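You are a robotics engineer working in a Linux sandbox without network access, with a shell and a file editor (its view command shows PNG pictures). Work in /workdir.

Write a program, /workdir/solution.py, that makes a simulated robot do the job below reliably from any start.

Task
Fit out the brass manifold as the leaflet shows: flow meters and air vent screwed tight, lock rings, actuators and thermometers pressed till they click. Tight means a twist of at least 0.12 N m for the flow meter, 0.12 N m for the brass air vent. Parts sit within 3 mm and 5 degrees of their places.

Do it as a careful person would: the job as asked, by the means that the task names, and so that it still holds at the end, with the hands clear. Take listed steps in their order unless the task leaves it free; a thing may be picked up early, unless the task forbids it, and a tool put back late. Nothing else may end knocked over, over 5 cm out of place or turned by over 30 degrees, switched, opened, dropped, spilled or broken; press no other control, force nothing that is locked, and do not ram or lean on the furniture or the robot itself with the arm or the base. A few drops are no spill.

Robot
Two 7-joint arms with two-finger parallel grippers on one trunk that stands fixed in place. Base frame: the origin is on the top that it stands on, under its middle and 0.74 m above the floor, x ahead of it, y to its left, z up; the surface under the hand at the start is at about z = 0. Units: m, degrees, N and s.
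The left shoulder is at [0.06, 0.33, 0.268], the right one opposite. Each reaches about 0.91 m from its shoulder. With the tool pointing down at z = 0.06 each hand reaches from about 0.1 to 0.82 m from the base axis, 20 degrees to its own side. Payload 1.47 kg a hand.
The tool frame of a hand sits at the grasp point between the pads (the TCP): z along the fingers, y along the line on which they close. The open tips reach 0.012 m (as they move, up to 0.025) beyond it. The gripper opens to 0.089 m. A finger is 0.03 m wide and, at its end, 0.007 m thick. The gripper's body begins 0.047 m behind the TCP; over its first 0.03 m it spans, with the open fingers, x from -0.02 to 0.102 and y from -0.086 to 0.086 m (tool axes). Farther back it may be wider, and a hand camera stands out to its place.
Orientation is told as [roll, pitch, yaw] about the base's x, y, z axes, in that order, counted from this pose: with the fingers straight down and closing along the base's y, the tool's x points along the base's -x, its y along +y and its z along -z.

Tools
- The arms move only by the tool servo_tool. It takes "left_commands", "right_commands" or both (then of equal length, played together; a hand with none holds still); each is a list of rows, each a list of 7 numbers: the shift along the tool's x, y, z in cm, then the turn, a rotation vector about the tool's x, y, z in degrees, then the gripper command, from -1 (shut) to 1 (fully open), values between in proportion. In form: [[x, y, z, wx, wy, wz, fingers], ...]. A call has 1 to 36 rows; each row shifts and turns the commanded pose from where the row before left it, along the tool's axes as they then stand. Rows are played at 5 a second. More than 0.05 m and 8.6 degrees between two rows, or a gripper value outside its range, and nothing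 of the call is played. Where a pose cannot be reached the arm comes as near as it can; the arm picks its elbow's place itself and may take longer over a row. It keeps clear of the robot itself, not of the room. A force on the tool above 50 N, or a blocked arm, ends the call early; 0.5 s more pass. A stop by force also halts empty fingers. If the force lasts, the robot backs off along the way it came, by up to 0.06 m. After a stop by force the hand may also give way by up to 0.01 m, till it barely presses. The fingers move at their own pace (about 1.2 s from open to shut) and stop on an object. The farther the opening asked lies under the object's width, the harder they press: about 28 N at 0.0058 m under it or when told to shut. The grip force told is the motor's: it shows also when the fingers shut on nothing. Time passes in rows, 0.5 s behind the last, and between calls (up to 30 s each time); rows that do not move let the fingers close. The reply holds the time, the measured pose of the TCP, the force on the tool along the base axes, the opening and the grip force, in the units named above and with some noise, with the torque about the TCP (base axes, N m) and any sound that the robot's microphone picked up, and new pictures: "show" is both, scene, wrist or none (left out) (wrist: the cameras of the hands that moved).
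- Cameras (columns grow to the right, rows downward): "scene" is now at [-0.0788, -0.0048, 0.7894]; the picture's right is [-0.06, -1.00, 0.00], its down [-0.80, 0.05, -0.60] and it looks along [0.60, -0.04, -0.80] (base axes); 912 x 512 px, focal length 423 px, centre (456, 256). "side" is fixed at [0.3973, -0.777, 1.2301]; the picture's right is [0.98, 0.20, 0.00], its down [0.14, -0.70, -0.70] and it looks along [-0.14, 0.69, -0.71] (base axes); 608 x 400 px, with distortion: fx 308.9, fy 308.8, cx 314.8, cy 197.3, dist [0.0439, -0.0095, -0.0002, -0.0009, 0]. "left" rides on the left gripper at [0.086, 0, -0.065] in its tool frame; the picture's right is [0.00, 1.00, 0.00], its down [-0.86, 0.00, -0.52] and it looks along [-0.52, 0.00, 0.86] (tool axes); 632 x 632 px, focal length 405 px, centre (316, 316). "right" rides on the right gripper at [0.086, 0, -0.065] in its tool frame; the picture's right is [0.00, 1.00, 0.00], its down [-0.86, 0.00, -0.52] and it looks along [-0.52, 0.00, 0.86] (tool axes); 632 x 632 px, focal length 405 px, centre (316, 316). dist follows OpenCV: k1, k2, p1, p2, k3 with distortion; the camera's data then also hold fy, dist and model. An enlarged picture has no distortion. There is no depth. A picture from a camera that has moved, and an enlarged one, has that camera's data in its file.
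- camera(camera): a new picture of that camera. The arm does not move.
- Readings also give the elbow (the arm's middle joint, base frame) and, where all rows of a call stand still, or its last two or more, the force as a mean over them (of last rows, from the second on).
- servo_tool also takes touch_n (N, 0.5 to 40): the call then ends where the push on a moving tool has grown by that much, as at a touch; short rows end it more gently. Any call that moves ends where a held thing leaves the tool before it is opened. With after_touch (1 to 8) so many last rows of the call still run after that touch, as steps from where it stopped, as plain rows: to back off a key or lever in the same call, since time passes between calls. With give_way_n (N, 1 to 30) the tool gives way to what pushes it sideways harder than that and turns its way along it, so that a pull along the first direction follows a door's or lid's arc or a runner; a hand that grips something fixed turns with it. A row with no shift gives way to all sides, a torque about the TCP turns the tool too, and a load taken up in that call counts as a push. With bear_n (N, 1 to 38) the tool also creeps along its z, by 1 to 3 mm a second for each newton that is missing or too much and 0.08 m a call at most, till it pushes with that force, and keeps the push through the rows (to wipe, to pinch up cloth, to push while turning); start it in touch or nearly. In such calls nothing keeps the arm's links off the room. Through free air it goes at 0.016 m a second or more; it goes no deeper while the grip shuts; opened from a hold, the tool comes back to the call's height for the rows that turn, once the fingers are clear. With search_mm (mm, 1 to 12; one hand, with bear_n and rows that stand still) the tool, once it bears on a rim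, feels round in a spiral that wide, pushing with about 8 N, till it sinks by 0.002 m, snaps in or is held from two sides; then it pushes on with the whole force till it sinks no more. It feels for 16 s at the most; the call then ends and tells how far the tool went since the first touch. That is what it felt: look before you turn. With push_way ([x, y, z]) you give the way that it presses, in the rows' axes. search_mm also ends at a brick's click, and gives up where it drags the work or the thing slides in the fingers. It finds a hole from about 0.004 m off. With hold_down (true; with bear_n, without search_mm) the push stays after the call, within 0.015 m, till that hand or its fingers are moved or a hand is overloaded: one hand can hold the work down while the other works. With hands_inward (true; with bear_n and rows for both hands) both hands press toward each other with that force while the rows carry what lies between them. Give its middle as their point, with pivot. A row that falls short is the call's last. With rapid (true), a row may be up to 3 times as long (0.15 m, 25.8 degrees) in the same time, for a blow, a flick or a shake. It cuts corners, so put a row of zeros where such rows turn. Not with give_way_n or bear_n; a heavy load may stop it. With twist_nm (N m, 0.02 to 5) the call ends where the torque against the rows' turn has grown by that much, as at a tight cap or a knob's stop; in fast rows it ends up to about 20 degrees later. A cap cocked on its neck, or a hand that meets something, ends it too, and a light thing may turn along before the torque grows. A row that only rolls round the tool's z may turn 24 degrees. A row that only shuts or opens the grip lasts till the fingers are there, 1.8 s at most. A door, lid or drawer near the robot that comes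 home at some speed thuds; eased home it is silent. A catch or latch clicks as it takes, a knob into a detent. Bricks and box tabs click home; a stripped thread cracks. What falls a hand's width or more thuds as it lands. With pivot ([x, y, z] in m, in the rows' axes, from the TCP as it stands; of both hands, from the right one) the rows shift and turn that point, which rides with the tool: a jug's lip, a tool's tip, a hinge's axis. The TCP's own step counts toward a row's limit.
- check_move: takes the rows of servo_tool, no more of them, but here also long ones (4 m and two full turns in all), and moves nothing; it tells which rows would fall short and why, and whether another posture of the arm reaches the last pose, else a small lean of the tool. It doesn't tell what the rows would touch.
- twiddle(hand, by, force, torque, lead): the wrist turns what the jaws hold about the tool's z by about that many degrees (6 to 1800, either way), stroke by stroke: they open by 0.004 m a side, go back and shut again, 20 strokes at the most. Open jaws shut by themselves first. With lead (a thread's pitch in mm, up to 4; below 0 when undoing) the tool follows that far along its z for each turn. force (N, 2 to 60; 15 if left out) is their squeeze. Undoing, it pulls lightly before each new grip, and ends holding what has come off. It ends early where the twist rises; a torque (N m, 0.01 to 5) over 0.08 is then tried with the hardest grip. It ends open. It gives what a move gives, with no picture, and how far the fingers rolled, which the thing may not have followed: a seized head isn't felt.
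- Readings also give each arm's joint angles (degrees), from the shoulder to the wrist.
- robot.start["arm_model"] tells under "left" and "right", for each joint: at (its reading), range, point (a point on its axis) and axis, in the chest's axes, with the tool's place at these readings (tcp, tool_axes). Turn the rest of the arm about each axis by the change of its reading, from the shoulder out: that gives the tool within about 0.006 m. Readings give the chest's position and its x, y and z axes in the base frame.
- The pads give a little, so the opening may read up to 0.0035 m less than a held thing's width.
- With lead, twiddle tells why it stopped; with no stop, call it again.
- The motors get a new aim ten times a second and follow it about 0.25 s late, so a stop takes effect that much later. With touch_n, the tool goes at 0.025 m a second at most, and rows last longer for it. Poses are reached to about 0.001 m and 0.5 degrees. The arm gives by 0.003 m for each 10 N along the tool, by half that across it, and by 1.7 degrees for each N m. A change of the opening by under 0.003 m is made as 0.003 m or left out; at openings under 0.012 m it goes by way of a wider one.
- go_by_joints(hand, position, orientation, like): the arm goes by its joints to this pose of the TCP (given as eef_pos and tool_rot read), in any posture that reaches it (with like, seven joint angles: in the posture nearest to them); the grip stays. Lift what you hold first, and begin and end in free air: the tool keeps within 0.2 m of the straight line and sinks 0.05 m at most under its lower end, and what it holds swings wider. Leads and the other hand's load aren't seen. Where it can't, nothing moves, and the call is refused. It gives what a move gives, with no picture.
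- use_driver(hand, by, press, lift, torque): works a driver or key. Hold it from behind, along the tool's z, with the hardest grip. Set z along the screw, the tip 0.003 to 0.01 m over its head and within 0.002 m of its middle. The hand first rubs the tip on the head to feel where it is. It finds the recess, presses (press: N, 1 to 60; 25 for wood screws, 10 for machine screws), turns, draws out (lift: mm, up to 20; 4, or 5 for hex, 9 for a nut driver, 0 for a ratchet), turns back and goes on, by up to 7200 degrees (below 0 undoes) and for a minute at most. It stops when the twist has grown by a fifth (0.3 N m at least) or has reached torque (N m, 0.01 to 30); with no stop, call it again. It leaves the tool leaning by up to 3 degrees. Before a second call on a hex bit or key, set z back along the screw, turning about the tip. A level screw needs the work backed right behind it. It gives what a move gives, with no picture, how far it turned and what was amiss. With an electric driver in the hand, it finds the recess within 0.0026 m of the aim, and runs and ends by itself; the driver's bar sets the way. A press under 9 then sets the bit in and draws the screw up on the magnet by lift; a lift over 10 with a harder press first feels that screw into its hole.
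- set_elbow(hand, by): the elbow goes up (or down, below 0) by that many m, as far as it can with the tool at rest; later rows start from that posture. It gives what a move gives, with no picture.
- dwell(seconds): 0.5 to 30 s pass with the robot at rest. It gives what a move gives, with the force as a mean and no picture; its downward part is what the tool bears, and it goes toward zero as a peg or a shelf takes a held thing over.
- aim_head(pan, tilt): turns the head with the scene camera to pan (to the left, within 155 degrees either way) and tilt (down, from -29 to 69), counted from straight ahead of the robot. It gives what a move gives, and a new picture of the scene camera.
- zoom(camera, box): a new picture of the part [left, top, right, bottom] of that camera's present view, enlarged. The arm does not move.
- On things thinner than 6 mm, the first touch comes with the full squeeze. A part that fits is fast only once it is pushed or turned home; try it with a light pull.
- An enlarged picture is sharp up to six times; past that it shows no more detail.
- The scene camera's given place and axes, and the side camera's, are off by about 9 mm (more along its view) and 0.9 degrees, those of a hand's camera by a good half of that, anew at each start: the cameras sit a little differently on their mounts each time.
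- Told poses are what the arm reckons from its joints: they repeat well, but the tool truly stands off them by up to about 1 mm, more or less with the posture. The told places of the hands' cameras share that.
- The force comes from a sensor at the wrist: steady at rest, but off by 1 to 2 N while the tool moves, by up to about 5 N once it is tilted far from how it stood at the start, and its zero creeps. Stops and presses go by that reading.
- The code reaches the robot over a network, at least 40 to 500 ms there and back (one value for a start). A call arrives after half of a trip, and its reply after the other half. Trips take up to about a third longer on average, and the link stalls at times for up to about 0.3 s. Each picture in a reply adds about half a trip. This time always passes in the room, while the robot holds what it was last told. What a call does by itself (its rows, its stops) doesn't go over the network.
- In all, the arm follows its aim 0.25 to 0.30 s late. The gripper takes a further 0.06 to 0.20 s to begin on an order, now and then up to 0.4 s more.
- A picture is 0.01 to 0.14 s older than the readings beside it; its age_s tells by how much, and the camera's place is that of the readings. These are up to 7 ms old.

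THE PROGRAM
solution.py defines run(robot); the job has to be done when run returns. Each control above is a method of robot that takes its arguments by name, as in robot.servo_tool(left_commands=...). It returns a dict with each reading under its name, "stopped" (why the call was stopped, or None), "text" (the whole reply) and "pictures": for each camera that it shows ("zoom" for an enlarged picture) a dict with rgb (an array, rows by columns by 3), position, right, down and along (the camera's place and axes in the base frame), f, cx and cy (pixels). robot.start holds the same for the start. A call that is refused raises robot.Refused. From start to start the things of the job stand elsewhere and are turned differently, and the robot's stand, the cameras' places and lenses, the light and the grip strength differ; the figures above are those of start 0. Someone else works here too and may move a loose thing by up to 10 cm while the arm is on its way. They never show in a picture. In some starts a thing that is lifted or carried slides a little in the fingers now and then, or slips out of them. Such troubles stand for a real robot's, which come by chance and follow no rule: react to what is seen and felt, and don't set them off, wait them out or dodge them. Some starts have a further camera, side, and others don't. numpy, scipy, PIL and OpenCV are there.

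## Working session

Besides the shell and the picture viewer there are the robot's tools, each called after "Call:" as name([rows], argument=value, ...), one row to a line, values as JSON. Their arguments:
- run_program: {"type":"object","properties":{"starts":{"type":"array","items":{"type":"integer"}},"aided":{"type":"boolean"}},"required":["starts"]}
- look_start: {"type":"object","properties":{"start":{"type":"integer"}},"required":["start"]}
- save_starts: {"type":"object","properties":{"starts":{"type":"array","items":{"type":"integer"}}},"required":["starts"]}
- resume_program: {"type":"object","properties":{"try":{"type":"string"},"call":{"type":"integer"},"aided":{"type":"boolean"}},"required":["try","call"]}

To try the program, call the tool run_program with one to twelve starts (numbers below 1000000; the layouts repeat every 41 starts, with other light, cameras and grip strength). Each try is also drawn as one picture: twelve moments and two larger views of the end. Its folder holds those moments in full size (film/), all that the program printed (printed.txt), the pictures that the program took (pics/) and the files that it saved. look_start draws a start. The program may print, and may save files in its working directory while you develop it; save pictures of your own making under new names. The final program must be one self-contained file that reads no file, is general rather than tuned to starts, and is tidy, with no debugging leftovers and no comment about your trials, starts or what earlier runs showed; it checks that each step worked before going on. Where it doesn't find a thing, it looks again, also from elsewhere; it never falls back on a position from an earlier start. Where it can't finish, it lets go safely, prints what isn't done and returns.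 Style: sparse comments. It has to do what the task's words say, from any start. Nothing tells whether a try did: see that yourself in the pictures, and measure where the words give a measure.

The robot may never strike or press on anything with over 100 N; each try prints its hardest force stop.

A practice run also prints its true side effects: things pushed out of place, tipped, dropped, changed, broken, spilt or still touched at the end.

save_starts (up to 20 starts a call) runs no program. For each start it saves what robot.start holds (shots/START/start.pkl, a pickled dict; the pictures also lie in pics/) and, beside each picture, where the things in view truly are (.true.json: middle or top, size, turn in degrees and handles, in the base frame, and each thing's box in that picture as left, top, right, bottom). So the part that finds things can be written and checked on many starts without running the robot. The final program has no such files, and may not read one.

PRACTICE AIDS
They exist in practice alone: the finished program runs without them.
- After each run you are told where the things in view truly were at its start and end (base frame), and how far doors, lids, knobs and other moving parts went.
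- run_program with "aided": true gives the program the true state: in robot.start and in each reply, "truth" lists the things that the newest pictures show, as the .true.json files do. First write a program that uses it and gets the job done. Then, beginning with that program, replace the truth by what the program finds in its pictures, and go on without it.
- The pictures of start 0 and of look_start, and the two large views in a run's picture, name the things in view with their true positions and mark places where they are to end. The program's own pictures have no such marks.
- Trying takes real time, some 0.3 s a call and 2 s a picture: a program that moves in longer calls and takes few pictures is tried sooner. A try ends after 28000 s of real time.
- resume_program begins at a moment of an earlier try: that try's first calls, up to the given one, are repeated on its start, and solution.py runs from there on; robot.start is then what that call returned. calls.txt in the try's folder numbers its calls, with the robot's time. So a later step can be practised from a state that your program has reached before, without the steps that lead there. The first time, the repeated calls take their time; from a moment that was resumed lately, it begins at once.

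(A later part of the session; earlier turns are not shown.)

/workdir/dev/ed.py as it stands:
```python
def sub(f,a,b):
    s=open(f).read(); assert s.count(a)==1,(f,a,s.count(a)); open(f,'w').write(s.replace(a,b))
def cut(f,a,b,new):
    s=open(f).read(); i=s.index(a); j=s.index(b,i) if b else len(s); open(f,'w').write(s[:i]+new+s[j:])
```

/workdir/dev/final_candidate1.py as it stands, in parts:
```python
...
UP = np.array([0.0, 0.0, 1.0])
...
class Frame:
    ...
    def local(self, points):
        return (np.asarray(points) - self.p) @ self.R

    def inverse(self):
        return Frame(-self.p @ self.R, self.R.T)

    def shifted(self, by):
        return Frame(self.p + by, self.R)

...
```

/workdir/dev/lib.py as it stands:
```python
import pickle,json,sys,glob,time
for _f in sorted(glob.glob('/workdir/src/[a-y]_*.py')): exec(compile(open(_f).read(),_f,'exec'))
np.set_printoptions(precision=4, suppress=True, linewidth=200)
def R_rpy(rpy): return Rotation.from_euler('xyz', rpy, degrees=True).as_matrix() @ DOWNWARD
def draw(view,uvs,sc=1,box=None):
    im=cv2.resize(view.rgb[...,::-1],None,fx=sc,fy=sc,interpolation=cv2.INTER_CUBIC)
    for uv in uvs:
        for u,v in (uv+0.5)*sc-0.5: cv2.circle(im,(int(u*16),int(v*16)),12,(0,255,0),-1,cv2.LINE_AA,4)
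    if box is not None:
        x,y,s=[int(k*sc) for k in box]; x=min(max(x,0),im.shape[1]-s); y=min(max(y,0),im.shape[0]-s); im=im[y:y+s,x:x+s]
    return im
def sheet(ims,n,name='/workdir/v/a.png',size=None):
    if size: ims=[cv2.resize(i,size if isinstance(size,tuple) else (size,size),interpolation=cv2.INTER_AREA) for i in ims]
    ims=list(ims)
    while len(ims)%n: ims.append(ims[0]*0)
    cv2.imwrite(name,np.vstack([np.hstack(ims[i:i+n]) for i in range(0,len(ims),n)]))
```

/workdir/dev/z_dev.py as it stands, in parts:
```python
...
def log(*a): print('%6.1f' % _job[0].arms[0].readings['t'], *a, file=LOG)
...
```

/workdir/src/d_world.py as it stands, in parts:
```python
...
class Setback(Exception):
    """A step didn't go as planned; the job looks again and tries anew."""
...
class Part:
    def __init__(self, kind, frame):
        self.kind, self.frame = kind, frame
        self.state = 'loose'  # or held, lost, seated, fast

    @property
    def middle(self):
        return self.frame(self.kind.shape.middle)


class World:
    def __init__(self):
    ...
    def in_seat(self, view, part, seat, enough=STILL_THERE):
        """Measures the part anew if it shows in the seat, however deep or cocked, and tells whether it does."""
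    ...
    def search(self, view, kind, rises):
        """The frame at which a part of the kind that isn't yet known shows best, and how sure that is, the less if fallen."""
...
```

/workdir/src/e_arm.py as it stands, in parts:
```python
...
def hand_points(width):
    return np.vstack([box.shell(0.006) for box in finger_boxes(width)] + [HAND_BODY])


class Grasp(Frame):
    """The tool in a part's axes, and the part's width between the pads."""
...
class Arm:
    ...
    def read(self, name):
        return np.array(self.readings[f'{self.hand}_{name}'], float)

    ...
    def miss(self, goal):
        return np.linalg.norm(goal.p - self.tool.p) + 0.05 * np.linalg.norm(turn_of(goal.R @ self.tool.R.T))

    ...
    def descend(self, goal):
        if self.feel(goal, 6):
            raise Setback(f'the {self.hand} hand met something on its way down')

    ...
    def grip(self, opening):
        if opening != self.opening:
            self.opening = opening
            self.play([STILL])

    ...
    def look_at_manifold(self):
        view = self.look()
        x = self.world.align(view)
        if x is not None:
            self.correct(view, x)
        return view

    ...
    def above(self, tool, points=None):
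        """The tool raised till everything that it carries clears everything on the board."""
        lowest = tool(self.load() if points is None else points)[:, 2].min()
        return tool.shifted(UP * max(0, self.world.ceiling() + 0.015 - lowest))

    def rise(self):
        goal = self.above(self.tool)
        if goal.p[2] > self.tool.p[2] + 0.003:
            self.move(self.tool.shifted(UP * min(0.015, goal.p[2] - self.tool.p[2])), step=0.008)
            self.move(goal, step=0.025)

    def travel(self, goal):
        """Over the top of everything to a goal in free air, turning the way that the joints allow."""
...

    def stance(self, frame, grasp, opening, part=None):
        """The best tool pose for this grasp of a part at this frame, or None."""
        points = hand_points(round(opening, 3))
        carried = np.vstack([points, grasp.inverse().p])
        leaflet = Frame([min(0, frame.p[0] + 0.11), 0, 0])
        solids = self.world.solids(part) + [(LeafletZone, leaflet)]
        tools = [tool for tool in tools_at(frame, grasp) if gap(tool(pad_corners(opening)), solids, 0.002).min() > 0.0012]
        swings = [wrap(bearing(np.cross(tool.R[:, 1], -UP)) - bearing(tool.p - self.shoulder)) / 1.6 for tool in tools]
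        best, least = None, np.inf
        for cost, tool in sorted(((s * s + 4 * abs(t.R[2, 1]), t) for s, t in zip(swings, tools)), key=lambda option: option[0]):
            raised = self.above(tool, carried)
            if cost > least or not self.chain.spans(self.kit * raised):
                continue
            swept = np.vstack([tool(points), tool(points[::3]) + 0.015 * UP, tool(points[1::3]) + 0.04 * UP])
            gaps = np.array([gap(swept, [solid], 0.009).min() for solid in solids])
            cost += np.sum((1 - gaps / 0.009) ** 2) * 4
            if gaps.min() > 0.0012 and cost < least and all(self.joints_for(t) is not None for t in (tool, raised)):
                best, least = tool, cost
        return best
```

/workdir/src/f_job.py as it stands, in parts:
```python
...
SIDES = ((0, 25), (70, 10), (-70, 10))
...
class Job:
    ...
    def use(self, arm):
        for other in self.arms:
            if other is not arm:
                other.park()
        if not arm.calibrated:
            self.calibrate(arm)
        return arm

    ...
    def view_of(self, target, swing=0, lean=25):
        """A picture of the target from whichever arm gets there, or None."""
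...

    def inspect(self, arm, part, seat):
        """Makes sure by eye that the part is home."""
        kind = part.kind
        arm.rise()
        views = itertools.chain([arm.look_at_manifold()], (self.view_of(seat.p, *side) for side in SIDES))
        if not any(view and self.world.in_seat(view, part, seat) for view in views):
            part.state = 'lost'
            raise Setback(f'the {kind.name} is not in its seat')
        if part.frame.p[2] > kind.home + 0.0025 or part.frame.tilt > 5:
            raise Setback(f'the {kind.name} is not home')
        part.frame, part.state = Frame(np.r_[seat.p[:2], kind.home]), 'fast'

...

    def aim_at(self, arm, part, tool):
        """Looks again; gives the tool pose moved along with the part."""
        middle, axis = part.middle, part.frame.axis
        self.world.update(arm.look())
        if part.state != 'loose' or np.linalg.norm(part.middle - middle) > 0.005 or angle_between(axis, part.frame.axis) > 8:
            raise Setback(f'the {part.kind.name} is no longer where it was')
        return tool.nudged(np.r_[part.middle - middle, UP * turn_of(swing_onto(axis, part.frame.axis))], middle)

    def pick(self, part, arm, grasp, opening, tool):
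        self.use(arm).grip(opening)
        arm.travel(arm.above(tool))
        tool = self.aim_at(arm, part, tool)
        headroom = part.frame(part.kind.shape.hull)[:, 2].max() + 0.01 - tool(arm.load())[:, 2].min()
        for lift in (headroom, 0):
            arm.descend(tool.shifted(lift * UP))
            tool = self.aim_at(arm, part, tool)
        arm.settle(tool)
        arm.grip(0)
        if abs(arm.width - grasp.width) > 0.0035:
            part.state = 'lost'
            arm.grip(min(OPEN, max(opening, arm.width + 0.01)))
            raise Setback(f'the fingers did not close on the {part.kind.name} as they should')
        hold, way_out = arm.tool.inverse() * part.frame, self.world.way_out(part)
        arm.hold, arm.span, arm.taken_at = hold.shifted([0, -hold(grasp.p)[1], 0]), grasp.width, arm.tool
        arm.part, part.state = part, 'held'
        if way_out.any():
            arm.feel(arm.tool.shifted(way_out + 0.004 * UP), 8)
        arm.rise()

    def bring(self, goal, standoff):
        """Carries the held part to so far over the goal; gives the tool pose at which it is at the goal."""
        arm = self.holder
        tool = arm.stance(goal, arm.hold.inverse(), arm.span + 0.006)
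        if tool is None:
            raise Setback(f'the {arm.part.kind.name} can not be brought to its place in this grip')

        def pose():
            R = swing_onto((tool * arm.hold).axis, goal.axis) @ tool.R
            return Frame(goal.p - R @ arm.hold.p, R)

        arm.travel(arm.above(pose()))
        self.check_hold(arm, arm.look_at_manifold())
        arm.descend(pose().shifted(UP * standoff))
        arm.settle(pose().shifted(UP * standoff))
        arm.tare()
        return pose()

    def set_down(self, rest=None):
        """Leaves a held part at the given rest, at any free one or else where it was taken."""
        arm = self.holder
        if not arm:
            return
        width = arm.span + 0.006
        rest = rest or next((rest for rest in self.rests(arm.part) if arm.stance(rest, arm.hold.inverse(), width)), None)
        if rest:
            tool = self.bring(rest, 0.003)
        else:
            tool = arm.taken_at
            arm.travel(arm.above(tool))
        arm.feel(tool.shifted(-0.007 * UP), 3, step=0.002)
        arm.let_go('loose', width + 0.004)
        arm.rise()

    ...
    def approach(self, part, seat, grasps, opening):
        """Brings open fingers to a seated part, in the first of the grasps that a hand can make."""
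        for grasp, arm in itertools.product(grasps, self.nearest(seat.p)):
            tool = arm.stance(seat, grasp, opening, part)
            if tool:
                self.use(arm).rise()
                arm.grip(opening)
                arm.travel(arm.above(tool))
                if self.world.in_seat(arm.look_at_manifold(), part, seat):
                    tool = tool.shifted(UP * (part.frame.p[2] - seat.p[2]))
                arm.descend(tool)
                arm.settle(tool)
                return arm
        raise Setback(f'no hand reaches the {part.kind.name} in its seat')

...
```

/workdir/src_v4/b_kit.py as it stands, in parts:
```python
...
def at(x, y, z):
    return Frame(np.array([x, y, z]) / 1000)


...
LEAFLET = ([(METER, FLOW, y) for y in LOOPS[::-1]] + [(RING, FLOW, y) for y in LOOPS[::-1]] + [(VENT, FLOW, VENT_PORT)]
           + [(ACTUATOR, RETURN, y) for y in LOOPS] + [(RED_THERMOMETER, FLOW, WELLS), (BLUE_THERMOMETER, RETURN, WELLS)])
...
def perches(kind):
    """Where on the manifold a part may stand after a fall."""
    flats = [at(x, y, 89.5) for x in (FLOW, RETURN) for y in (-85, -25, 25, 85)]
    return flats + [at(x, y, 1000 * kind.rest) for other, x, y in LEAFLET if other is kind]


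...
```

```bash
cd /workdir; cp -r src src_v5; cat > /tmp/e.py <<'E'
exec(open('/workdir/dev/ed.py').read())
A,J,W,K='src/e_arm.py','src/f_job.py','src/d_world.py','src/b_kit.py'
sub(J,"""        arm.hold, arm.span, arm.taken_at = hold.shifted([0, -hold(grasp.p)[1], 0]), grasp.width, arm.tool
""","""        centring = -arm.tool.local(tool.p) * [0, 1, 0]
        arm.hold, arm.span, arm.taken_at = hold.shifted(centring), grasp.width, arm.tool
""")
sub(A,'''    def stance(self, frame, grasp, opening, part=None):
        """The best tool pose for this grasp of a part at this frame, or None."""
        points = hand_points(round(opening, 3))
''','''    def stance(self, frame, grasp, opening, part=None):
        """The best tool pose for this grasp of a part at this frame, with room for the fingers open and shut, or None."""
        points, shut = hand_points(round(opening, 3)), hand_points(round(grasp.width, 3))
''')
sub(A,"swept = np.vstack([tool(points), tool(points[::3])","swept = np.vstack([tool(points), tool(shut), tool(points[::3])")
sub(A,"""    @property
    def shoulder(self):""","""    @property
    def grasp(self):
        return Grasp(self.hold.inverse(), self.span)

    @property
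    def shoulder(self):""")
sub(J,"arm.stance(goal, arm.hold.inverse(), arm.span + 0.006)","arm.stance(goal, arm.grasp, arm.span + 0.006)")
sub(J,"arm.stance(rest, arm.hold.inverse(), width)","arm.stance(rest, arm.grasp, width)")
cut(J,"    def inspect(self, arm, part, seat):","        if part.frame.p[2] > kind.home + 0.0025",'''    def check_seat(self, arm, part, seat):
        """Measures the part in its seat, from where the hand is or else from other sides."""
        views = itertools.chain([arm.look_at_manifold()], (self.view_of(seat.p, *side) for side in SIDES))
        if not any(view and self.world.in_seat(view, part, seat) for view in views):
            part.state = 'lost'
            raise Setback(f'the {part.kind.name} is not in its seat')

    def inspect(self, arm, part, seat):
        """Makes sure by eye that the part is home."""
        kind = part.kind
        arm.rise()
        self.check_seat(arm, part, seat)
''')
sub(J,"""                self.use(arm).rise()
                arm.grip(opening)
                arm.travel(arm.above(tool))
                if self.world.in_seat(arm.look_at_manifold(), part, seat):
                    tool = tool.shifted(UP * (part.frame.p[2] - seat.p[2]))
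                arm.descend(tool)
""","""                self.hover(arm, tool, opening)
                self.check_seat(arm, part, seat)
                self.hover(arm, tool, opening)
                tool = tool.shifted(UP * (part.frame.p[2] - seat.p[2]))
                arm.descend(tool)
""")
sub(J,"""    def aim_at(self, arm, part, tool):""","""    def hover(self, arm, tool, opening):
        self.use(arm).rise()
        arm.grip(opening)
        if arm.miss(arm.above(tool)) > 0.005:
            arm.travel(arm.above(tool))

    def aim_at(self, arm, part, tool):""")
sub(J,"""        self.use(arm).grip(opening)
        arm.travel(arm.above(tool))
        tool = self.aim_at""","""        self.hover(arm, tool, opening)
        tool = self.aim_at""")
sub(K,"return flats + [at(x, y, 1000 * kind.rest) for other, x, y in LEAFLET if other is kind]","return flats + [at(x, y, 1000 * z) for other, x, y in LEAFLET if other is kind for z in (kind.rest, kind.entry)]")
E
python3 /tmp/e.py; cat dev/p1.py; grep -h "== pick blue\|== pick red\|== pick act" runs/011_start{22,24,31}/log.txt runs/016_start99/log.txt | cut -c1-170
```

```text
exec(open('/workdir/dev/lib.py').read())
class Rb: pass
rb=Rb(); rb.start=pickle.load(open('/workdir/shots/0/start.pkl','rb'))
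HOME=[(METER,x,-230,15) for x in(-30,30,90)]+[(RING,x,-305,12) for x in(-50,15,80)]+[(VENT,-90,-230,15)]+[(ACTUATOR,x,225,12) for x in(-75,5,85)]+[(RED_THERMOMETER,70,315,20),(BLUE_THERMOMETER,-10,315,20)]
KITS=(Frame([.47,0,0]),Frame([.57,0,0]),Frame([.67,0,0]),Frame([.474,.262,0],turn(UP*np.pi/4)))
def sw(arm,t): return np.degrees(wrap(bearing(np.cross(t.R[:, 1], -UP)) - bearing(t.p - arm.shoulder)))
def gdesc(k,g):
    lean=np.degrees(np.arctan2(g.R[2,0],-g.R[2,2])); v=g.local(k.pinch*UP)
    return 'lean %.0f depth %.0f side %.0f'%(lean,1000*(reach_of_tips(k.width)-v[2]),-1000*v[0])
def setup(kit):
    j=Job(rb)
    for a in j.arms: a.kit=kit
    j.world.parts=[Part(k,at(*p)) for k,*p in HOME]
    return j
if __name__=='__main__':
  for kit in KITS:
    j=setup(kit); print(kit.p)
    for part,(k,x,y) in zip(j.world.parts,LEAFLET):
        t=time.time(); seat=at(x,y,1000*k.rest); r=j.take_for(part,seat,j.takes(part,seat))
        if r:
            s=r[0].stance(seat,r[1],k.width+.006,part)
            if k.screwed: fin=[a.hand for a in j.arms if a.stance(seat,grasp_at(k.pinch,k.width,0,0.006),k.width+.012,part)]
            else: fin=next(((l,a.hand) for l in (0,12,24,34,45) for a in j.arms if a.stance(seat,grasp_at(k.crown[1]+.004,k.crown[0],l,0,0.014*(l>0)),k.crown[0]+.008,part)),None)
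            print('  ',k.name,r[0].hand,gdesc(k,r[1]),round(r[2]-k.width,3),'swing %.0f %.0f'%(sw(r[0],r[3]),sw(r[0],s)),'%.1fs'%(time.time()-t),fin)
        else: print('  ',k.name,None,time.time()-t)
        part.frame=at(x,y,1000*k.home); part.state='fast'
 828.1 == pick actuator [-76.2 225.   12. ] t0 left [ 6.7  0.  44.3] t158  [-82.8 223.9  56.2] t158 lean 23 depth 6 side -0 open 57
 885.3 == pick actuator [  4.1 225.1  11.9] t0 left [ 6.7  0.  44.3] t158  [ -2.4 226.2  56.2] t158 lean 23 depth 6 side -0 open 57
 937.3 == pick actuator [ 84.  224.6  11.9] t0 left [ 3.4  0.  45.3] t169  [ 80.6 225.1  57.2] t169 lean 11 depth 6 side 0 open 57
 987.8 == pick red thermometer [ 69.2 315.2  20.3] t0 left [ 3.5  0.  43.5] t169  [ 65.9 315.   63.8] t169 lean 11 depth 6 side 0 open 55
1038.7 == pick blue thermometer [-10.7 314.8  20.4] t0 left [ 9.9  0.  40.8] t146  [-18.1 308.3  61.2] t146 lean 34 depth 6 side -0 open 55
 781.4 == pick actuator [-75.1 225.   12. ] t0 left [ 6.7  0.  44.3] t158  [-80.5 229.   56.3] t157 lean 23 w43 open 57
 887.3 == pick actuator [  4.8 226.1  12.4] t0 left [ 6.7  0.  44.3] t158  [ -1.8 227.7  56.6] t157 lean 23 w43 open 57
 943.4 == pick actuator [ 85.1 225.8  12.4] t0 left [ 3.4  0.  45.3] t169  [ 81.9 226.5  57.7] t169 lean 11 w43 open 57
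 995.1 == pick red thermometer [ 70.5 315.5  20.2] t0 left [ 3.5  0.  43.5] t169  [ 67.1 315.1  63.6] t169 lean 11 w41 open 55
1056.9 == pick blue thermometer [ -9.5 315.3  20.1] t0 left [ 9.9  0.  40.8] t146  [-16.3 322.4  60.9] t146 lean 34 w41 open 55grep: runs/011_start22/log.txt: No such file or directory
```

```bash
cd /workdir; OMP_NUM_THREADS=1 timeout 550 python3 dev/p1.py 2>&1 | grep -v "lean 0 depth 6 side -0 0.014" | cut -c1-200; python3 - <<'E'
import re,glob
for f in sorted(glob.glob('/workdir/runs/016_*/log.txt')):
    L=open(f).read().splitlines()
    for i,l in enumerate(L):
        if '== pick' in l and 'lean 0' not in l:
            nxt=[x for x in L[i:i+60] if 'true-believed' in x and 'servo' in x][:1]
            cl=[x for x in L[i:i+40] if 'servo 1  p' in x and re.search(r'w4[0-7]\.',x)][:1]
            print(f[18:25],l[15:32],re.search(r'lean \S+',l).group(0) if 'lean' in l else '',cl and re.search(r'F \[[^\]]*\]',cl[0]).group(0),nxt and nxt[0].split('true-believed')[1])
E
```

```text
[0.47 0.   0.  ]
[0.57 0.   0.  ]
   blue thermometer None 13.702213525772095
[0.67 0.   0.  ]
   flow meter right lean 11 depth 6 side 0 0.014 swing 2 3 0.8s ['left', 'right']
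   lock ring right lean 0 depth 6 side -3 0.014 swing -2 3 4.0s None
   air vent right lean 11 depth 6 side 0 0.014 swing -1 1 0.7s ['left']
   actuator left lean 23 depth 6 side -0 0.014 swing 21 -10 1.0s (24, 'left')
   actuator left lean 23 depth 6 side -0 0.014 swing -0 -44 0.9s (24, 'left')
   actuator left lean 11 depth 6 side 0 0.014 swing -1 -47 0.7s (24, 'left')
   red thermometer None 7.8955769538879395
   blue thermometer None 11.470877170562744
[0.474 0.262 0.   ]
   lock ring left lean 11 depth 3 side -0 0.014 swing -2 1 3.2s None
   lock ring left lean 11 depth 3 side -0 0.014 swing 3 4 3.0s None
   actuator left lean 11 depth 6 side 0 0.014 swing -117 3 3.6s (0, 'left')
start58 flow meter [  89. lean 11 []  [-0.1 -1.   0.2] tilt 0
start58 air vent [ -91.1  lean 11 F [-0.4  0.2  0.6]  [-0.5 -0.6 -0.3] tilt 0
start58 actuator [-74.8 2 lean 23 F [0.1 0.2 0.6]  [1.6 2.9 0.5] tilt 0
start58 actuator [  5.4 2 lean 23 F [0.7 0.1 0.8]  [0.2 1.2 0.7] tilt 0
start58 actuator [ 85.9 2 lean 11 F [0.3 0.5 0.8]  [-0.  -0.2  0.8] tilt 0
start58 red thermometer [ lean 11 F [-0.1  0.2  0.6]  [ 0.9 -0.3 -0.4] tilt 0
start58 blue thermometer  lean 34 F [-5.5  0.9  7.5]  [4.3 4.7 0.8] tilt 0
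start63 flow meter [  89. lean 11 []  [ 0.6 -0.   0.8] tilt 0
start63 air vent [ -90.7  lean 11 F [-0.7  0.4 -0.3]  [ 0.2 -0.6  0.1] tilt 0
start63 actuator [-75.9 2 lean 23 F [ 0.7 -0.2  0.1]  [-0.2 -1.6  0.5] tilt 0
start63 actuator [  3.7 2 lean 23 F [ 0.8 -0.1  0.5]  [-0.2 -0.2  0.3] tilt 0
start63 actuator [ 83.6 2 lean 11 F [ 1.1  0.2 -0.1]  [-0.4 -0.1  0.5] tilt 0
start63 red thermometer [ lean 11 F [-0.6  2.3  0.6]  [-1.2 -0.6  0.2] tilt 1
start63 blue thermometer  lean 34 F [-2.7  3.2  1. ] []
start63 blue thermometer  lean 34 F [-2.3  2.7  1.1]  [3.3 4.2 0.2] tilt 1
start63 blue thermometer  lean 34 F [-7.4  0.2  8.2]  [3.3 4.2 0.2] tilt 1
start65 flow meter [  90. lean 11 []  [ 0.5 -0.6  0.4] tilt 0
start65 air vent [ -90.4  lean 11 []  [-0.2 -0.4  0.3] tilt 0
start65 actuator [-75.5 2 lean 23 F [0.1 0.5 0.3]  [2.2 2.3 0.2] tilt 0
start65 actuator [-107.4  lean 23 F [0.1 0.5 0.3]  [2.2 2.3 0.2] tilt 0
start65 actuator [  5.2 2 lean 23 F [-0.2 -0.5  1.2]  [0.2 1.  0.6] tilt 0
start65 actuator [ 84.7 2 lean 11 F [ 0.1 -0.3  0.5]  [-0.6 -0.3  0.7] tilt 0
start65 red thermometer [ lean 11 F [-0.3 -2.9  0.9]  [-0.7 -1.  -0.8] tilt 0
start65 blue thermometer  lean 34 F [-5.6  2.2  4.5]  [ 4.3  4.1 -0.4] tilt 0
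start65 blue thermometer  lean 34 F [-4.9  1.8  5.8]  [ 4.3  4.1 -0.4] tilt 0
start65 blue thermometer  lean -101 F [0.3 1.1 0.3]  [9.4 6.2 0.1] tilt 180
start65 blue thermometer  lean -45 F [ 0.2  0.6 -3.1]  [ 0.8 -1.1 -0.8] tilt 92
start65 blue thermometer  lean -45 F [ 0.2  0.6 -3.1]  [ 0.8 -1.1 -0.8] tilt 92
start65 blue thermometer  lean 34 F [-0.1 -0.6 -0.7]  [-0.2  1.1  0.4] tilt 48
start99 flow meter [  90. lean 11 []  [ 0.4 -1.2  0.2] tilt 0
start99 air vent [ -90.4  lean 11 F [-0.4  0.   0.1]  [ 0.8 -0.9  0. ] tilt 0
start99 actuator [-75.1 2 lean 23 F [-0.4  0.8  0.6]  [2.3 2.6 1.2] tilt 0
start99 actuator [  4.8 2 lean 23 F [-0.5  0.5  0.5]  [0.8 0.2 1. ] tilt 0
start99 actuator [ 85.1 2 lean 11 F [-0.6  0.4  0.5]  [ 0.6 -0.1  1.3] tilt 0
start99 red thermometer [ lean 11 F [-0.7  2.1  1.1]  [ 0.5 -1.3  0.8] tilt 0
start99 blue thermometer  lean 34 F [-3.6  2.1  6.6]  [5.7 3.6 0.6] tilt 0
```

```bash
cd /workdir && ls && ls src dev && wc -l src/*.py && cat src/a_geom.py src/b_kit.py
```

```text
__pycache__
dev
pics
runs
shots
solution.py
src
src_v1
src_v2
src_v3
src_v4
src_v5
start0
v
dev:
ba1.py
base.py
build.sh
cases.pkl
cases_all.pkl
e1.py
e2.py
e3.py
e4.py
ed.py
final_candidate1.py
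fit.py
geo1.py
geo2.py
geo3.py
kin.py
lib.py
overlay.py
p1.py
p2.py
p3.py
p4.py
p5.py
rec.py
s1.py
s2.py
s3.py
s4.py
sheet.py
t2.py
t3.py
t4.py
tri.py
v1.py
v2.py
z_dev.py
z_drop.py

src:
a_geom.py
b_kit.py
c_view.py
d_world.py
e_arm.py
f_job.py
  227 src/a_geom.py
  113 src/b_kit.py
  175 src/c_view.py
  216 src/d_world.py
  388 src/e_arm.py
  390 src/f_job.py
 1509 total
"""Fits out the brass manifold: flow meters, lock rings, air vent, actuators and thermometers."""
import collections
import contextlib
import functools
import itertools

import cv2
import numpy as np
from scipy.spatial.transform import Rotation

HANDS = ('left', 'right')
UP = np.array([0.0, 0.0, 1.0])
STILL = np.zeros(6)
DOWNWARD = np.diag([-1.0, 1.0, -1.0])
PAINTS = ('red', 'blue', 'white', 'black', 'brass')


# ---------------------------------------------------------------- geometry

def unit(v):
    return v / np.maximum(np.linalg.norm(v, axis=-1, keepdims=True), 1e-9)


def turn(vector):
    return cv2.Rodrigues(np.array(vector, float))[0]


def turn_of(matrix):
    return Rotation.from_matrix(matrix).as_rotvec()


def wrap(angle):
    return (angle + np.pi) % (2 * np.pi) - np.pi


def bearing(v):
    return np.arctan2(v[1], v[0])


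def angle_between(a, b):
    return np.degrees(np.arccos(np.clip(unit(a) @ unit(b), -1, 1)))


def swing_onto(a, b):
    """The least turn that takes direction a to direction b."""
    return turn(unit(np.cross(a, b)) * np.radians(angle_between(a, b)))


def grid(*spans):
    """All combinations of steps over the given (half width, step) spans."""
    ticks = [np.arange(-round(half / step), round(half / step) + 1) * step for half, step in spans]
    return np.stack(np.meshgrid(*ticks), -1).reshape(-1, len(spans))


class Frame:
    def __init__(self, p=(0, 0, 0), R=np.eye(3)):
        self.p, self.R = np.array(p, float), np.array(R, float)

    def __call__(self, points):
        return np.asarray(points) @ self.R.T + self.p

    def __mul__(self, other):
        return Frame(self(other.p), self.R @ other.R)

    def local(self, points):
        return (np.asarray(points) - self.p) @ self.R

    def inverse(self):
        return Frame(-self.p @ self.R, self.R.T)

    def shifted(self, by):
        return Frame(self.p + by, self.R)

    def nudged(self, x, pivot=None):
        """Turned by x[3:6] about the pivot or its origin, then shifted by x[:3], all in the outer axes."""
        pivot, R = self.p if pivot is None else pivot, turn(x[3:6])
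        return Frame(pivot + R @ (self.p - pivot) + x[:3], R @ self.R)

    @property
    def axis(self):
        return self.R[:, 2]

    @property
    def tilt(self):
        return angle_between(self.axis, UP)


class Box:
    def __init__(self, xs, ys, zs):
        self.lo, self.hi = np.sort(np.array([xs, ys, zs], float)).T / 1000
        self.middle = (self.lo + self.hi) / 2
        self.size = np.linalg.norm(self.hi - self.middle)

    def distance(self, points):
        d = np.abs(points - self.middle) - (self.hi - self.middle)
        return np.linalg.norm(np.maximum(d, 0), axis=-1) + np.minimum(d.max(-1), 0)

    def shell(self, step):
        ticks = [np.linspace(a, b, int((b - a) / step) + 2) for a, b in zip(self.lo, self.hi)]
        points = np.stack(np.meshgrid(*ticks), -1).reshape(-1, 3)
        return points[self.distance(points) > -1e-6]


class Label:
    """A flat rectangle."""

    def __init__(self, length, width):
        self.half = np.array([length, width, 0]) / 2000

    def outline(self, eye):
        points, tangents = [], []
        for along, side in itertools.product((0, 1), (-1, 1)):
            way, across = np.eye(3)[along], np.eye(3)[1 - along]
            steps = np.arange(0.002 - self.half[along], self.half[along] - 0.001, 0.0015)
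            points.append(side * across * self.half + np.outer(steps, way))
            tangents.append(np.tile(way, (len(steps), 1)))
        return np.vstack(points), np.vstack(tangents)


class Group:
    """Several (shape, frame) members that are looked for as one."""

    def __init__(self, members):
        self.members = members

    def outline(self, eye):
        lines = [(frame, *shape.outline(frame.local(eye))) for shape, frame in self.members]
        return np.vstack([frame(p) for frame, p, _ in lines]), np.vstack([t @ frame.R.T for frame, _, t in lines])

    def patches(self, eye):
        return np.zeros((0, 3)), np.zeros(0, int)


class Lathe:
    """A round body. Rows are (z, radius, paint up to the next row) in mm, from the foot round to the top."""

    def __init__(self, *rows, soft=()):
        self.profile = np.array([row[:2] for row in rows], float) / 1000
        self.paint = [PAINTS.index(row[2]) if row[2] else -1 for row in rows[:-1]]
        self.soft = soft
        self.height, self.radius = self.profile.max(0)
        self.middle = UP * (self.height + self.profile[:, 0].min()) / 2
        self.size = np.hypot(self.height - self.middle[2], self.radius)
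        self.surface = self.skin(0.003)
        self.hull = np.vstack([self.surface[0]] + [r * spokes(24) + z * UP for z, r in self.profile])

    def distance(self, points):
        z, r = points[..., 2], np.hypot(points[..., 0], points[..., 1])
        nearest, inside = np.inf, False
        for (z0, r0), (z1, r1) in zip(self.profile, self.profile[1:]):
            t = np.clip(((z - z0) * (z1 - z0) + (r - r0) * (r1 - r0)) / ((z1 - z0) ** 2 + (r1 - r0) ** 2), 0, 1)
            nearest = np.minimum(nearest, np.hypot(z - z0 - t * (z1 - z0), r - r0 - t * (r1 - r0)))
            if z0 != z1:
                inside = inside ^ (((z > z0) != (z > z1)) & (r < r0 + t * (r1 - r0)))
        return np.where(inside, -nearest, nearest)

    def skin(self, step):
        """Points on the surface, their normals and their paints."""
        points, normals, paints = [], [], []
        for a, b, paint in zip(self.profile, self.profile[1:], self.paint):
            n = max(1, round(np.linalg.norm(b - a) / step))
            dz, dr = unit(b - a)
            for z, r in a + np.outer((np.arange(n) + 0.5) / n, b - a):
                out = spokes(max(6, round(2 * np.pi * r / step)))
                points.append(r * out + z * UP)
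                normals.append(dz * out - dr * UP)
                paints += [paint] * len(out)
        return np.vstack(points), np.vstack(normals), np.array(paints)

    def patches(self, eye):
        """Painted points that face the eye, and their paints."""
        points, normals, paints = self.surface
        facing = np.flatnonzero((np.sum(normals * unit(eye - points), 1) > 0.3) & (paints >= 0))
        facing = facing[::len(facing) // 150 + 1]
        facing = facing[self.shows(points[facing], eye)]
        return points[facing], paints[facing]

    def shows(self, points, eye):
        steps = np.r_[0.0015, 0.003:2 * self.size:0.003]
        rays = points[:, None] + steps[:, None] * unit(eye - points)[:, None]
        return self.distance(rays).min(1) > -0.0003

    def outline(self, eye, step=0.002):
        """Points and tangents of the rims and silhouette lines that show from the eye."""
        points, tangents = [], []
        slopes = np.diff(self.profile, axis=0)
        for i, (z, r) in enumerate(self.profile[:-1]):
            out = spokes(max(16, round(2 * np.pi * r / step)))
            if i in self.soft or r == 0:
                facing = [dz * (out @ eye - r) - dr * (eye[2] - z) > 0 for dz, dr in slopes[[max(i - 1, 0), i]]]
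                out = out[facing[0] != facing[1]]
            points.append(r * out + z * UP)
            tangents.append(out[:, [1, 0, 2]] * [-1, 1, 0])
        away = max(np.hypot(*eye[:2]), 1e-6)
        for (z0, r0), (z1, r1) in zip(self.profile, self.profile[1:]):
            if z1 - z0 < 0.0015:
                continue
            cosine = (r0 + (r1 - r0) / (z1 - z0) * (eye[2] - z0)) / away
            n = max(1, round((z1 - z0) / step))
            for side in (-1, 1) if abs(cosine) < 0.9 else ():
                a = bearing(eye) + side * np.arccos(cosine)
                out = np.array([np.cos(a), np.sin(a), 0])
                line = (r1 - r0) * out + (z1 - z0) * UP
                points.append(r0 * out + z0 * UP + np.outer((np.arange(n) + 0.5) / n, line))
                tangents.append(np.tile(unit(line), (n, 1)))
        points, tangents = np.vstack(points), np.vstack(tangents)
        keep = self.shows(points, eye)
        return points[keep], tangents[keep]


def spokes(n):
    a = (np.arange(n) + 0.5) * 2 * np.pi / n
    return np.stack([np.cos(a), np.sin(a), 0 * a], 1)


def gap(points, solids, limit=0.03):
    """Distance from each point to the nearest of the (shape, frame) solids, up to the limit."""
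    flat = points.reshape(-1, 3)
    best = np.full(len(flat), float(limit))
    for shape, frame in solids:
        d = flat - frame(shape.middle)
        near = np.flatnonzero(np.einsum('ij,ij->i', d, d) < (shape.size + limit) ** 2)
        if len(near):
            best[near] = np.minimum(best[near], shape.distance(frame.local(flat[near])))
    return best.reshape(points.shape[:-1])


# ---------------------------------------------------------------- the kit, in mm and in the axes of its board

def at(x, y, z):
    return Frame(np.array([x, y, z]) / 1000)


class Kind:
    """A sort of part. Heights on it are counted from its foot."""

    def __init__(self, name, shape, paint, clarity, grip, seat, crown=None, racked=None, lies=()):
        self.name, self.shape, self.paint = name, shape, PAINTS.index(paint)
        self.clarity = clarity  # the score of a good match in a picture
        self.width, self.pinch, *self.band = np.array(grip) / 1000
        self.entry, self.rest, self.home = np.array(seat) / 1000  # the foot meets the seat, rests in it, is fast
        self.screwed = crown is None
        self.crown = crown and np.array(crown) / 1000  # opening and height at which finger tips press it down
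        self.racked = racked and racked / 1000
        self.lies = lies  # rises of its axis, in degrees, at which it stays put on a floor


def thermometer(paint):
    shape = Lathe((0, 0, ''), (0, 3.8, ''), (18, 3.8, paint), (18, 18.6, paint), (20, 20.3, paint), (31.4, 20.4, paint),
                  (32.3, 18.8, paint), (32.5, 17.1, 'white'), (32.5, 0, ''), soft=(2, 3, 4, 5, 6))
    return Kind(paint + ' thermometer', shape, paint, 0.82, grip=(40.8, 26, 20, 31.4), seat=(109, 104, 91), crown=(26, 32.5),
                racked=20, lies=(47, 0, -90))


METER = Kind('flow meter',
             Lathe((0, 0, 'brass'), (0, 7.5, 'brass'), (11.5, 7.5, 'black'), (11.5, 12.6, 'black'), (27.2, 12.6, 'black'),
                   (27.5, 8.2, 'white'), (60.9, 8.2, 'red'), (63.4, 8.1, 'white'), (65.7, 8, 'white'), (69.3, 5, 'white'),
                   (69.3, 0, ''), soft=(8,)),
             'white', 0.62, grip=(25.6, 25, 11.5, 27.2), seat=(101.5, 97.5, 90.3), racked=15, lies=(90, -3))
RING = Kind('lock ring',
            Lathe((0, 9.3, 'red'), (0, 13.4, 'red'), (13.2, 13.4, 'red'), (14, 12.6, 'red'), (14, 8.6, 'red'), (0, 9.3, ''),
                  soft=(2, 3)),
            'red', 0.76, grip=(26.8, 8.5, 0, 13.2), seat=(160, 119, 117.3), crown=(18, 14), lies=(90, 0))
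VENT = Kind('air vent',
            Lathe((0, 0, 'brass'), (0, 7.5, 'brass'), (11.5, 7.5, 'brass'), (11.5, 11, 'brass'), (17.8, 11, 'brass'),
                  (17.8, 17.4, 'brass'), (44, 17.4, 'brass'), (46, 18.8, 'brass'), (51, 18.6, 'brass'), (53, 17.3, 'brass'),
                  (53.2, 4.7, 'black'), (62.8, 4.7, 'black'), (62.8, 0, ''), soft=(2, 3, 4, 6, 7, 8, 9)),
            'brass', 0.55, grip=(37.6, 33, 18, 51), seat=(101.5, 95.5, 90.3), racked=15, lies=(90, 2))
ACTUATOR = Kind('actuator',
                Lathe((0, 0, ''), (0, 20.7, ''), (14.2, 21.5, 'white'), (44.6, 21.4, 'white'), (48.3, 19, 'white'),
                      (50.8, 10, 'blue'), (53.9, 10, 'blue'), (53.9, 0, ''), soft=(3, 4)),
                'white', 0.77, grip=(42.8, 28, 14, 44.6), seat=(107.5, 96, 94), crown=(24, 50.5), lies=(90, 0, -90))
RED_THERMOMETER, BLUE_THERMOMETER = thermometer('red'), thermometer('blue')
KINDS = (METER, RING, VENT, ACTUATOR, RED_THERMOMETER, BLUE_THERMOMETER)

FLOW, RETURN, LOOPS, VENT_PORT, WELLS = -55, 55, (-50, 0, 50), 116, -116
LEAFLET = ([(METER, FLOW, y) for y in LOOPS[::-1]] + [(RING, FLOW, y) for y in LOOPS[::-1]] + [(VENT, FLOW, VENT_PORT)]
           + [(ACTUATOR, RETURN, y) for y in LOOPS] + [(RED_THERMOMETER, FLOW, WELLS), (BLUE_THERMOMETER, RETURN, WELLS)])

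PORT = Lathe((-12, 15, ''), (0, 15, ''), (0, 8.3, ''), (-12, 8.3, ''), soft=(0,))
VALVE = Lathe((-18, 14, ''), (-3.3, 14, ''), (0, 11.5, ''), (0, 0, ''), soft=(0,))
WELL = Lathe((-20, 11, ''), (0, 11, ''), (0, 4.5, ''), (-20, 4.5, ''), soft=(0,))
SEATS = ([(PORT, at(FLOW, y, 101.4)) for y in LOOPS + (VENT_PORT,)] + [(VALVE, at(RETURN, y, 107.5)) for y in LOOPS]
         + [(WELL, at(x, WELLS, 109.1)) for x in (FLOW, RETURN)])
LABELS = [(Label(26, 16), at(x, -90, 89.5)) for x in (FLOW, RETURN)]

TABLE = Box((-600, 300), (-600, 600), (-40, 0))
BOARD = Box((-140, 140), (-380, 380), (0, 12))
PLATE = Box((-95, 95), (-155, 155), (0, 16))
GROUND = [TABLE, BOARD, PLATE]
RACKS = [Box((-110, 110), (-250, -210), (0, 26)), Box((-30, 90), (295, 335), (0, 38))]
FLOORS = [(box, Frame()) for box in GROUND + RACKS]
BARS = [Box((x - 17, x + 17), (-135, 145), (55, 89)) for x in (FLOW, RETURN)]
FITTINGS = ([Box((x - 20, x + 20), (-162, -135), (52, 92)) for x in (FLOW, RETURN)]
            + [Box((x - 12, x + 12), (-62, 62), (16, 55)) for x in (FLOW, RETURN)]
            + [Box((-90, 90), (y - 11, y + 11), (16, 55)) for y in (-85, 85)])
FIXTURES = FLOORS + [(box, Frame()) for box in BARS + FITTINGS] + SEATS


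class LeafletZone:
    """The room on the robot's side of the board that the leaning leaflet may take up."""
    middle, size = np.array([-0.3, 0, 0.13]), 0.42

    @staticmethod
    def distance(points):
        x, y, z = np.moveaxis(points, -1, 0)
        return np.max([(x + 0.15 + 0.6 * z) / 1.17, z - 0.27, np.abs(y) - 0.35, -0.47 - x], axis=0)


def floor_under(point):
    return max(box.hi[2] for box, _ in FLOORS if box is TABLE or box.distance(point * [1, 1, 0] + 0.001 * UP) < 0)


def perches(kind):
    """Where on the manifold a part may stand after a fall."""
    flats = [at(x, y, 89.5) for x in (FLOW, RETURN) for y in (-85, -25, 25, 85)]
    return flats + [at(x, y, 1000 * z) for other, x, y in LEAFLET if other is kind for z in (kind.rest, kind.entry)]


def footings(kind, point):
    """Heights at which a part's foot may stand over this point."""
    heights = {floor_under(point)} | {perch.p[2] for perch in perches(kind) if np.abs(perch.p - point)[:2].max() < 0.02}
    return heights | {kind.racked} if kind.racked and floor_under(point) > PLATE.hi[2] else heights


def grounded(kind, frame, way):
    """The part slid a little to or fro along the way, till it just touches the floor."""
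    shifts = np.outer(np.arange(0.015, -0.015, -0.0005), unit(way))
    free = gap(frame(kind.shape.hull[::2]) + shifts[:, None], FLOORS).min(1) > -0.0003
    return frame if free[0] else frame.shifted(shifts[free.argmax() or -1])


def resting(kind, spot, rise, step=15):
    """A part on the floor, its middle over the spot and its axis rising by so many degrees, headed every way in turn."""
    for heading in range(0, 360, step if abs(rise) < 90 else 360):
        R = turn(UP * np.radians(heading)) @ turn([0, np.radians(90 - rise), 0])
        lowest = (kind.shape.hull @ R[2]).min()
        yield Frame((spot - R @ kind.shape.middle) * [1, 1, 0] + UP * (floor_under(spot) - lowest), R)
```

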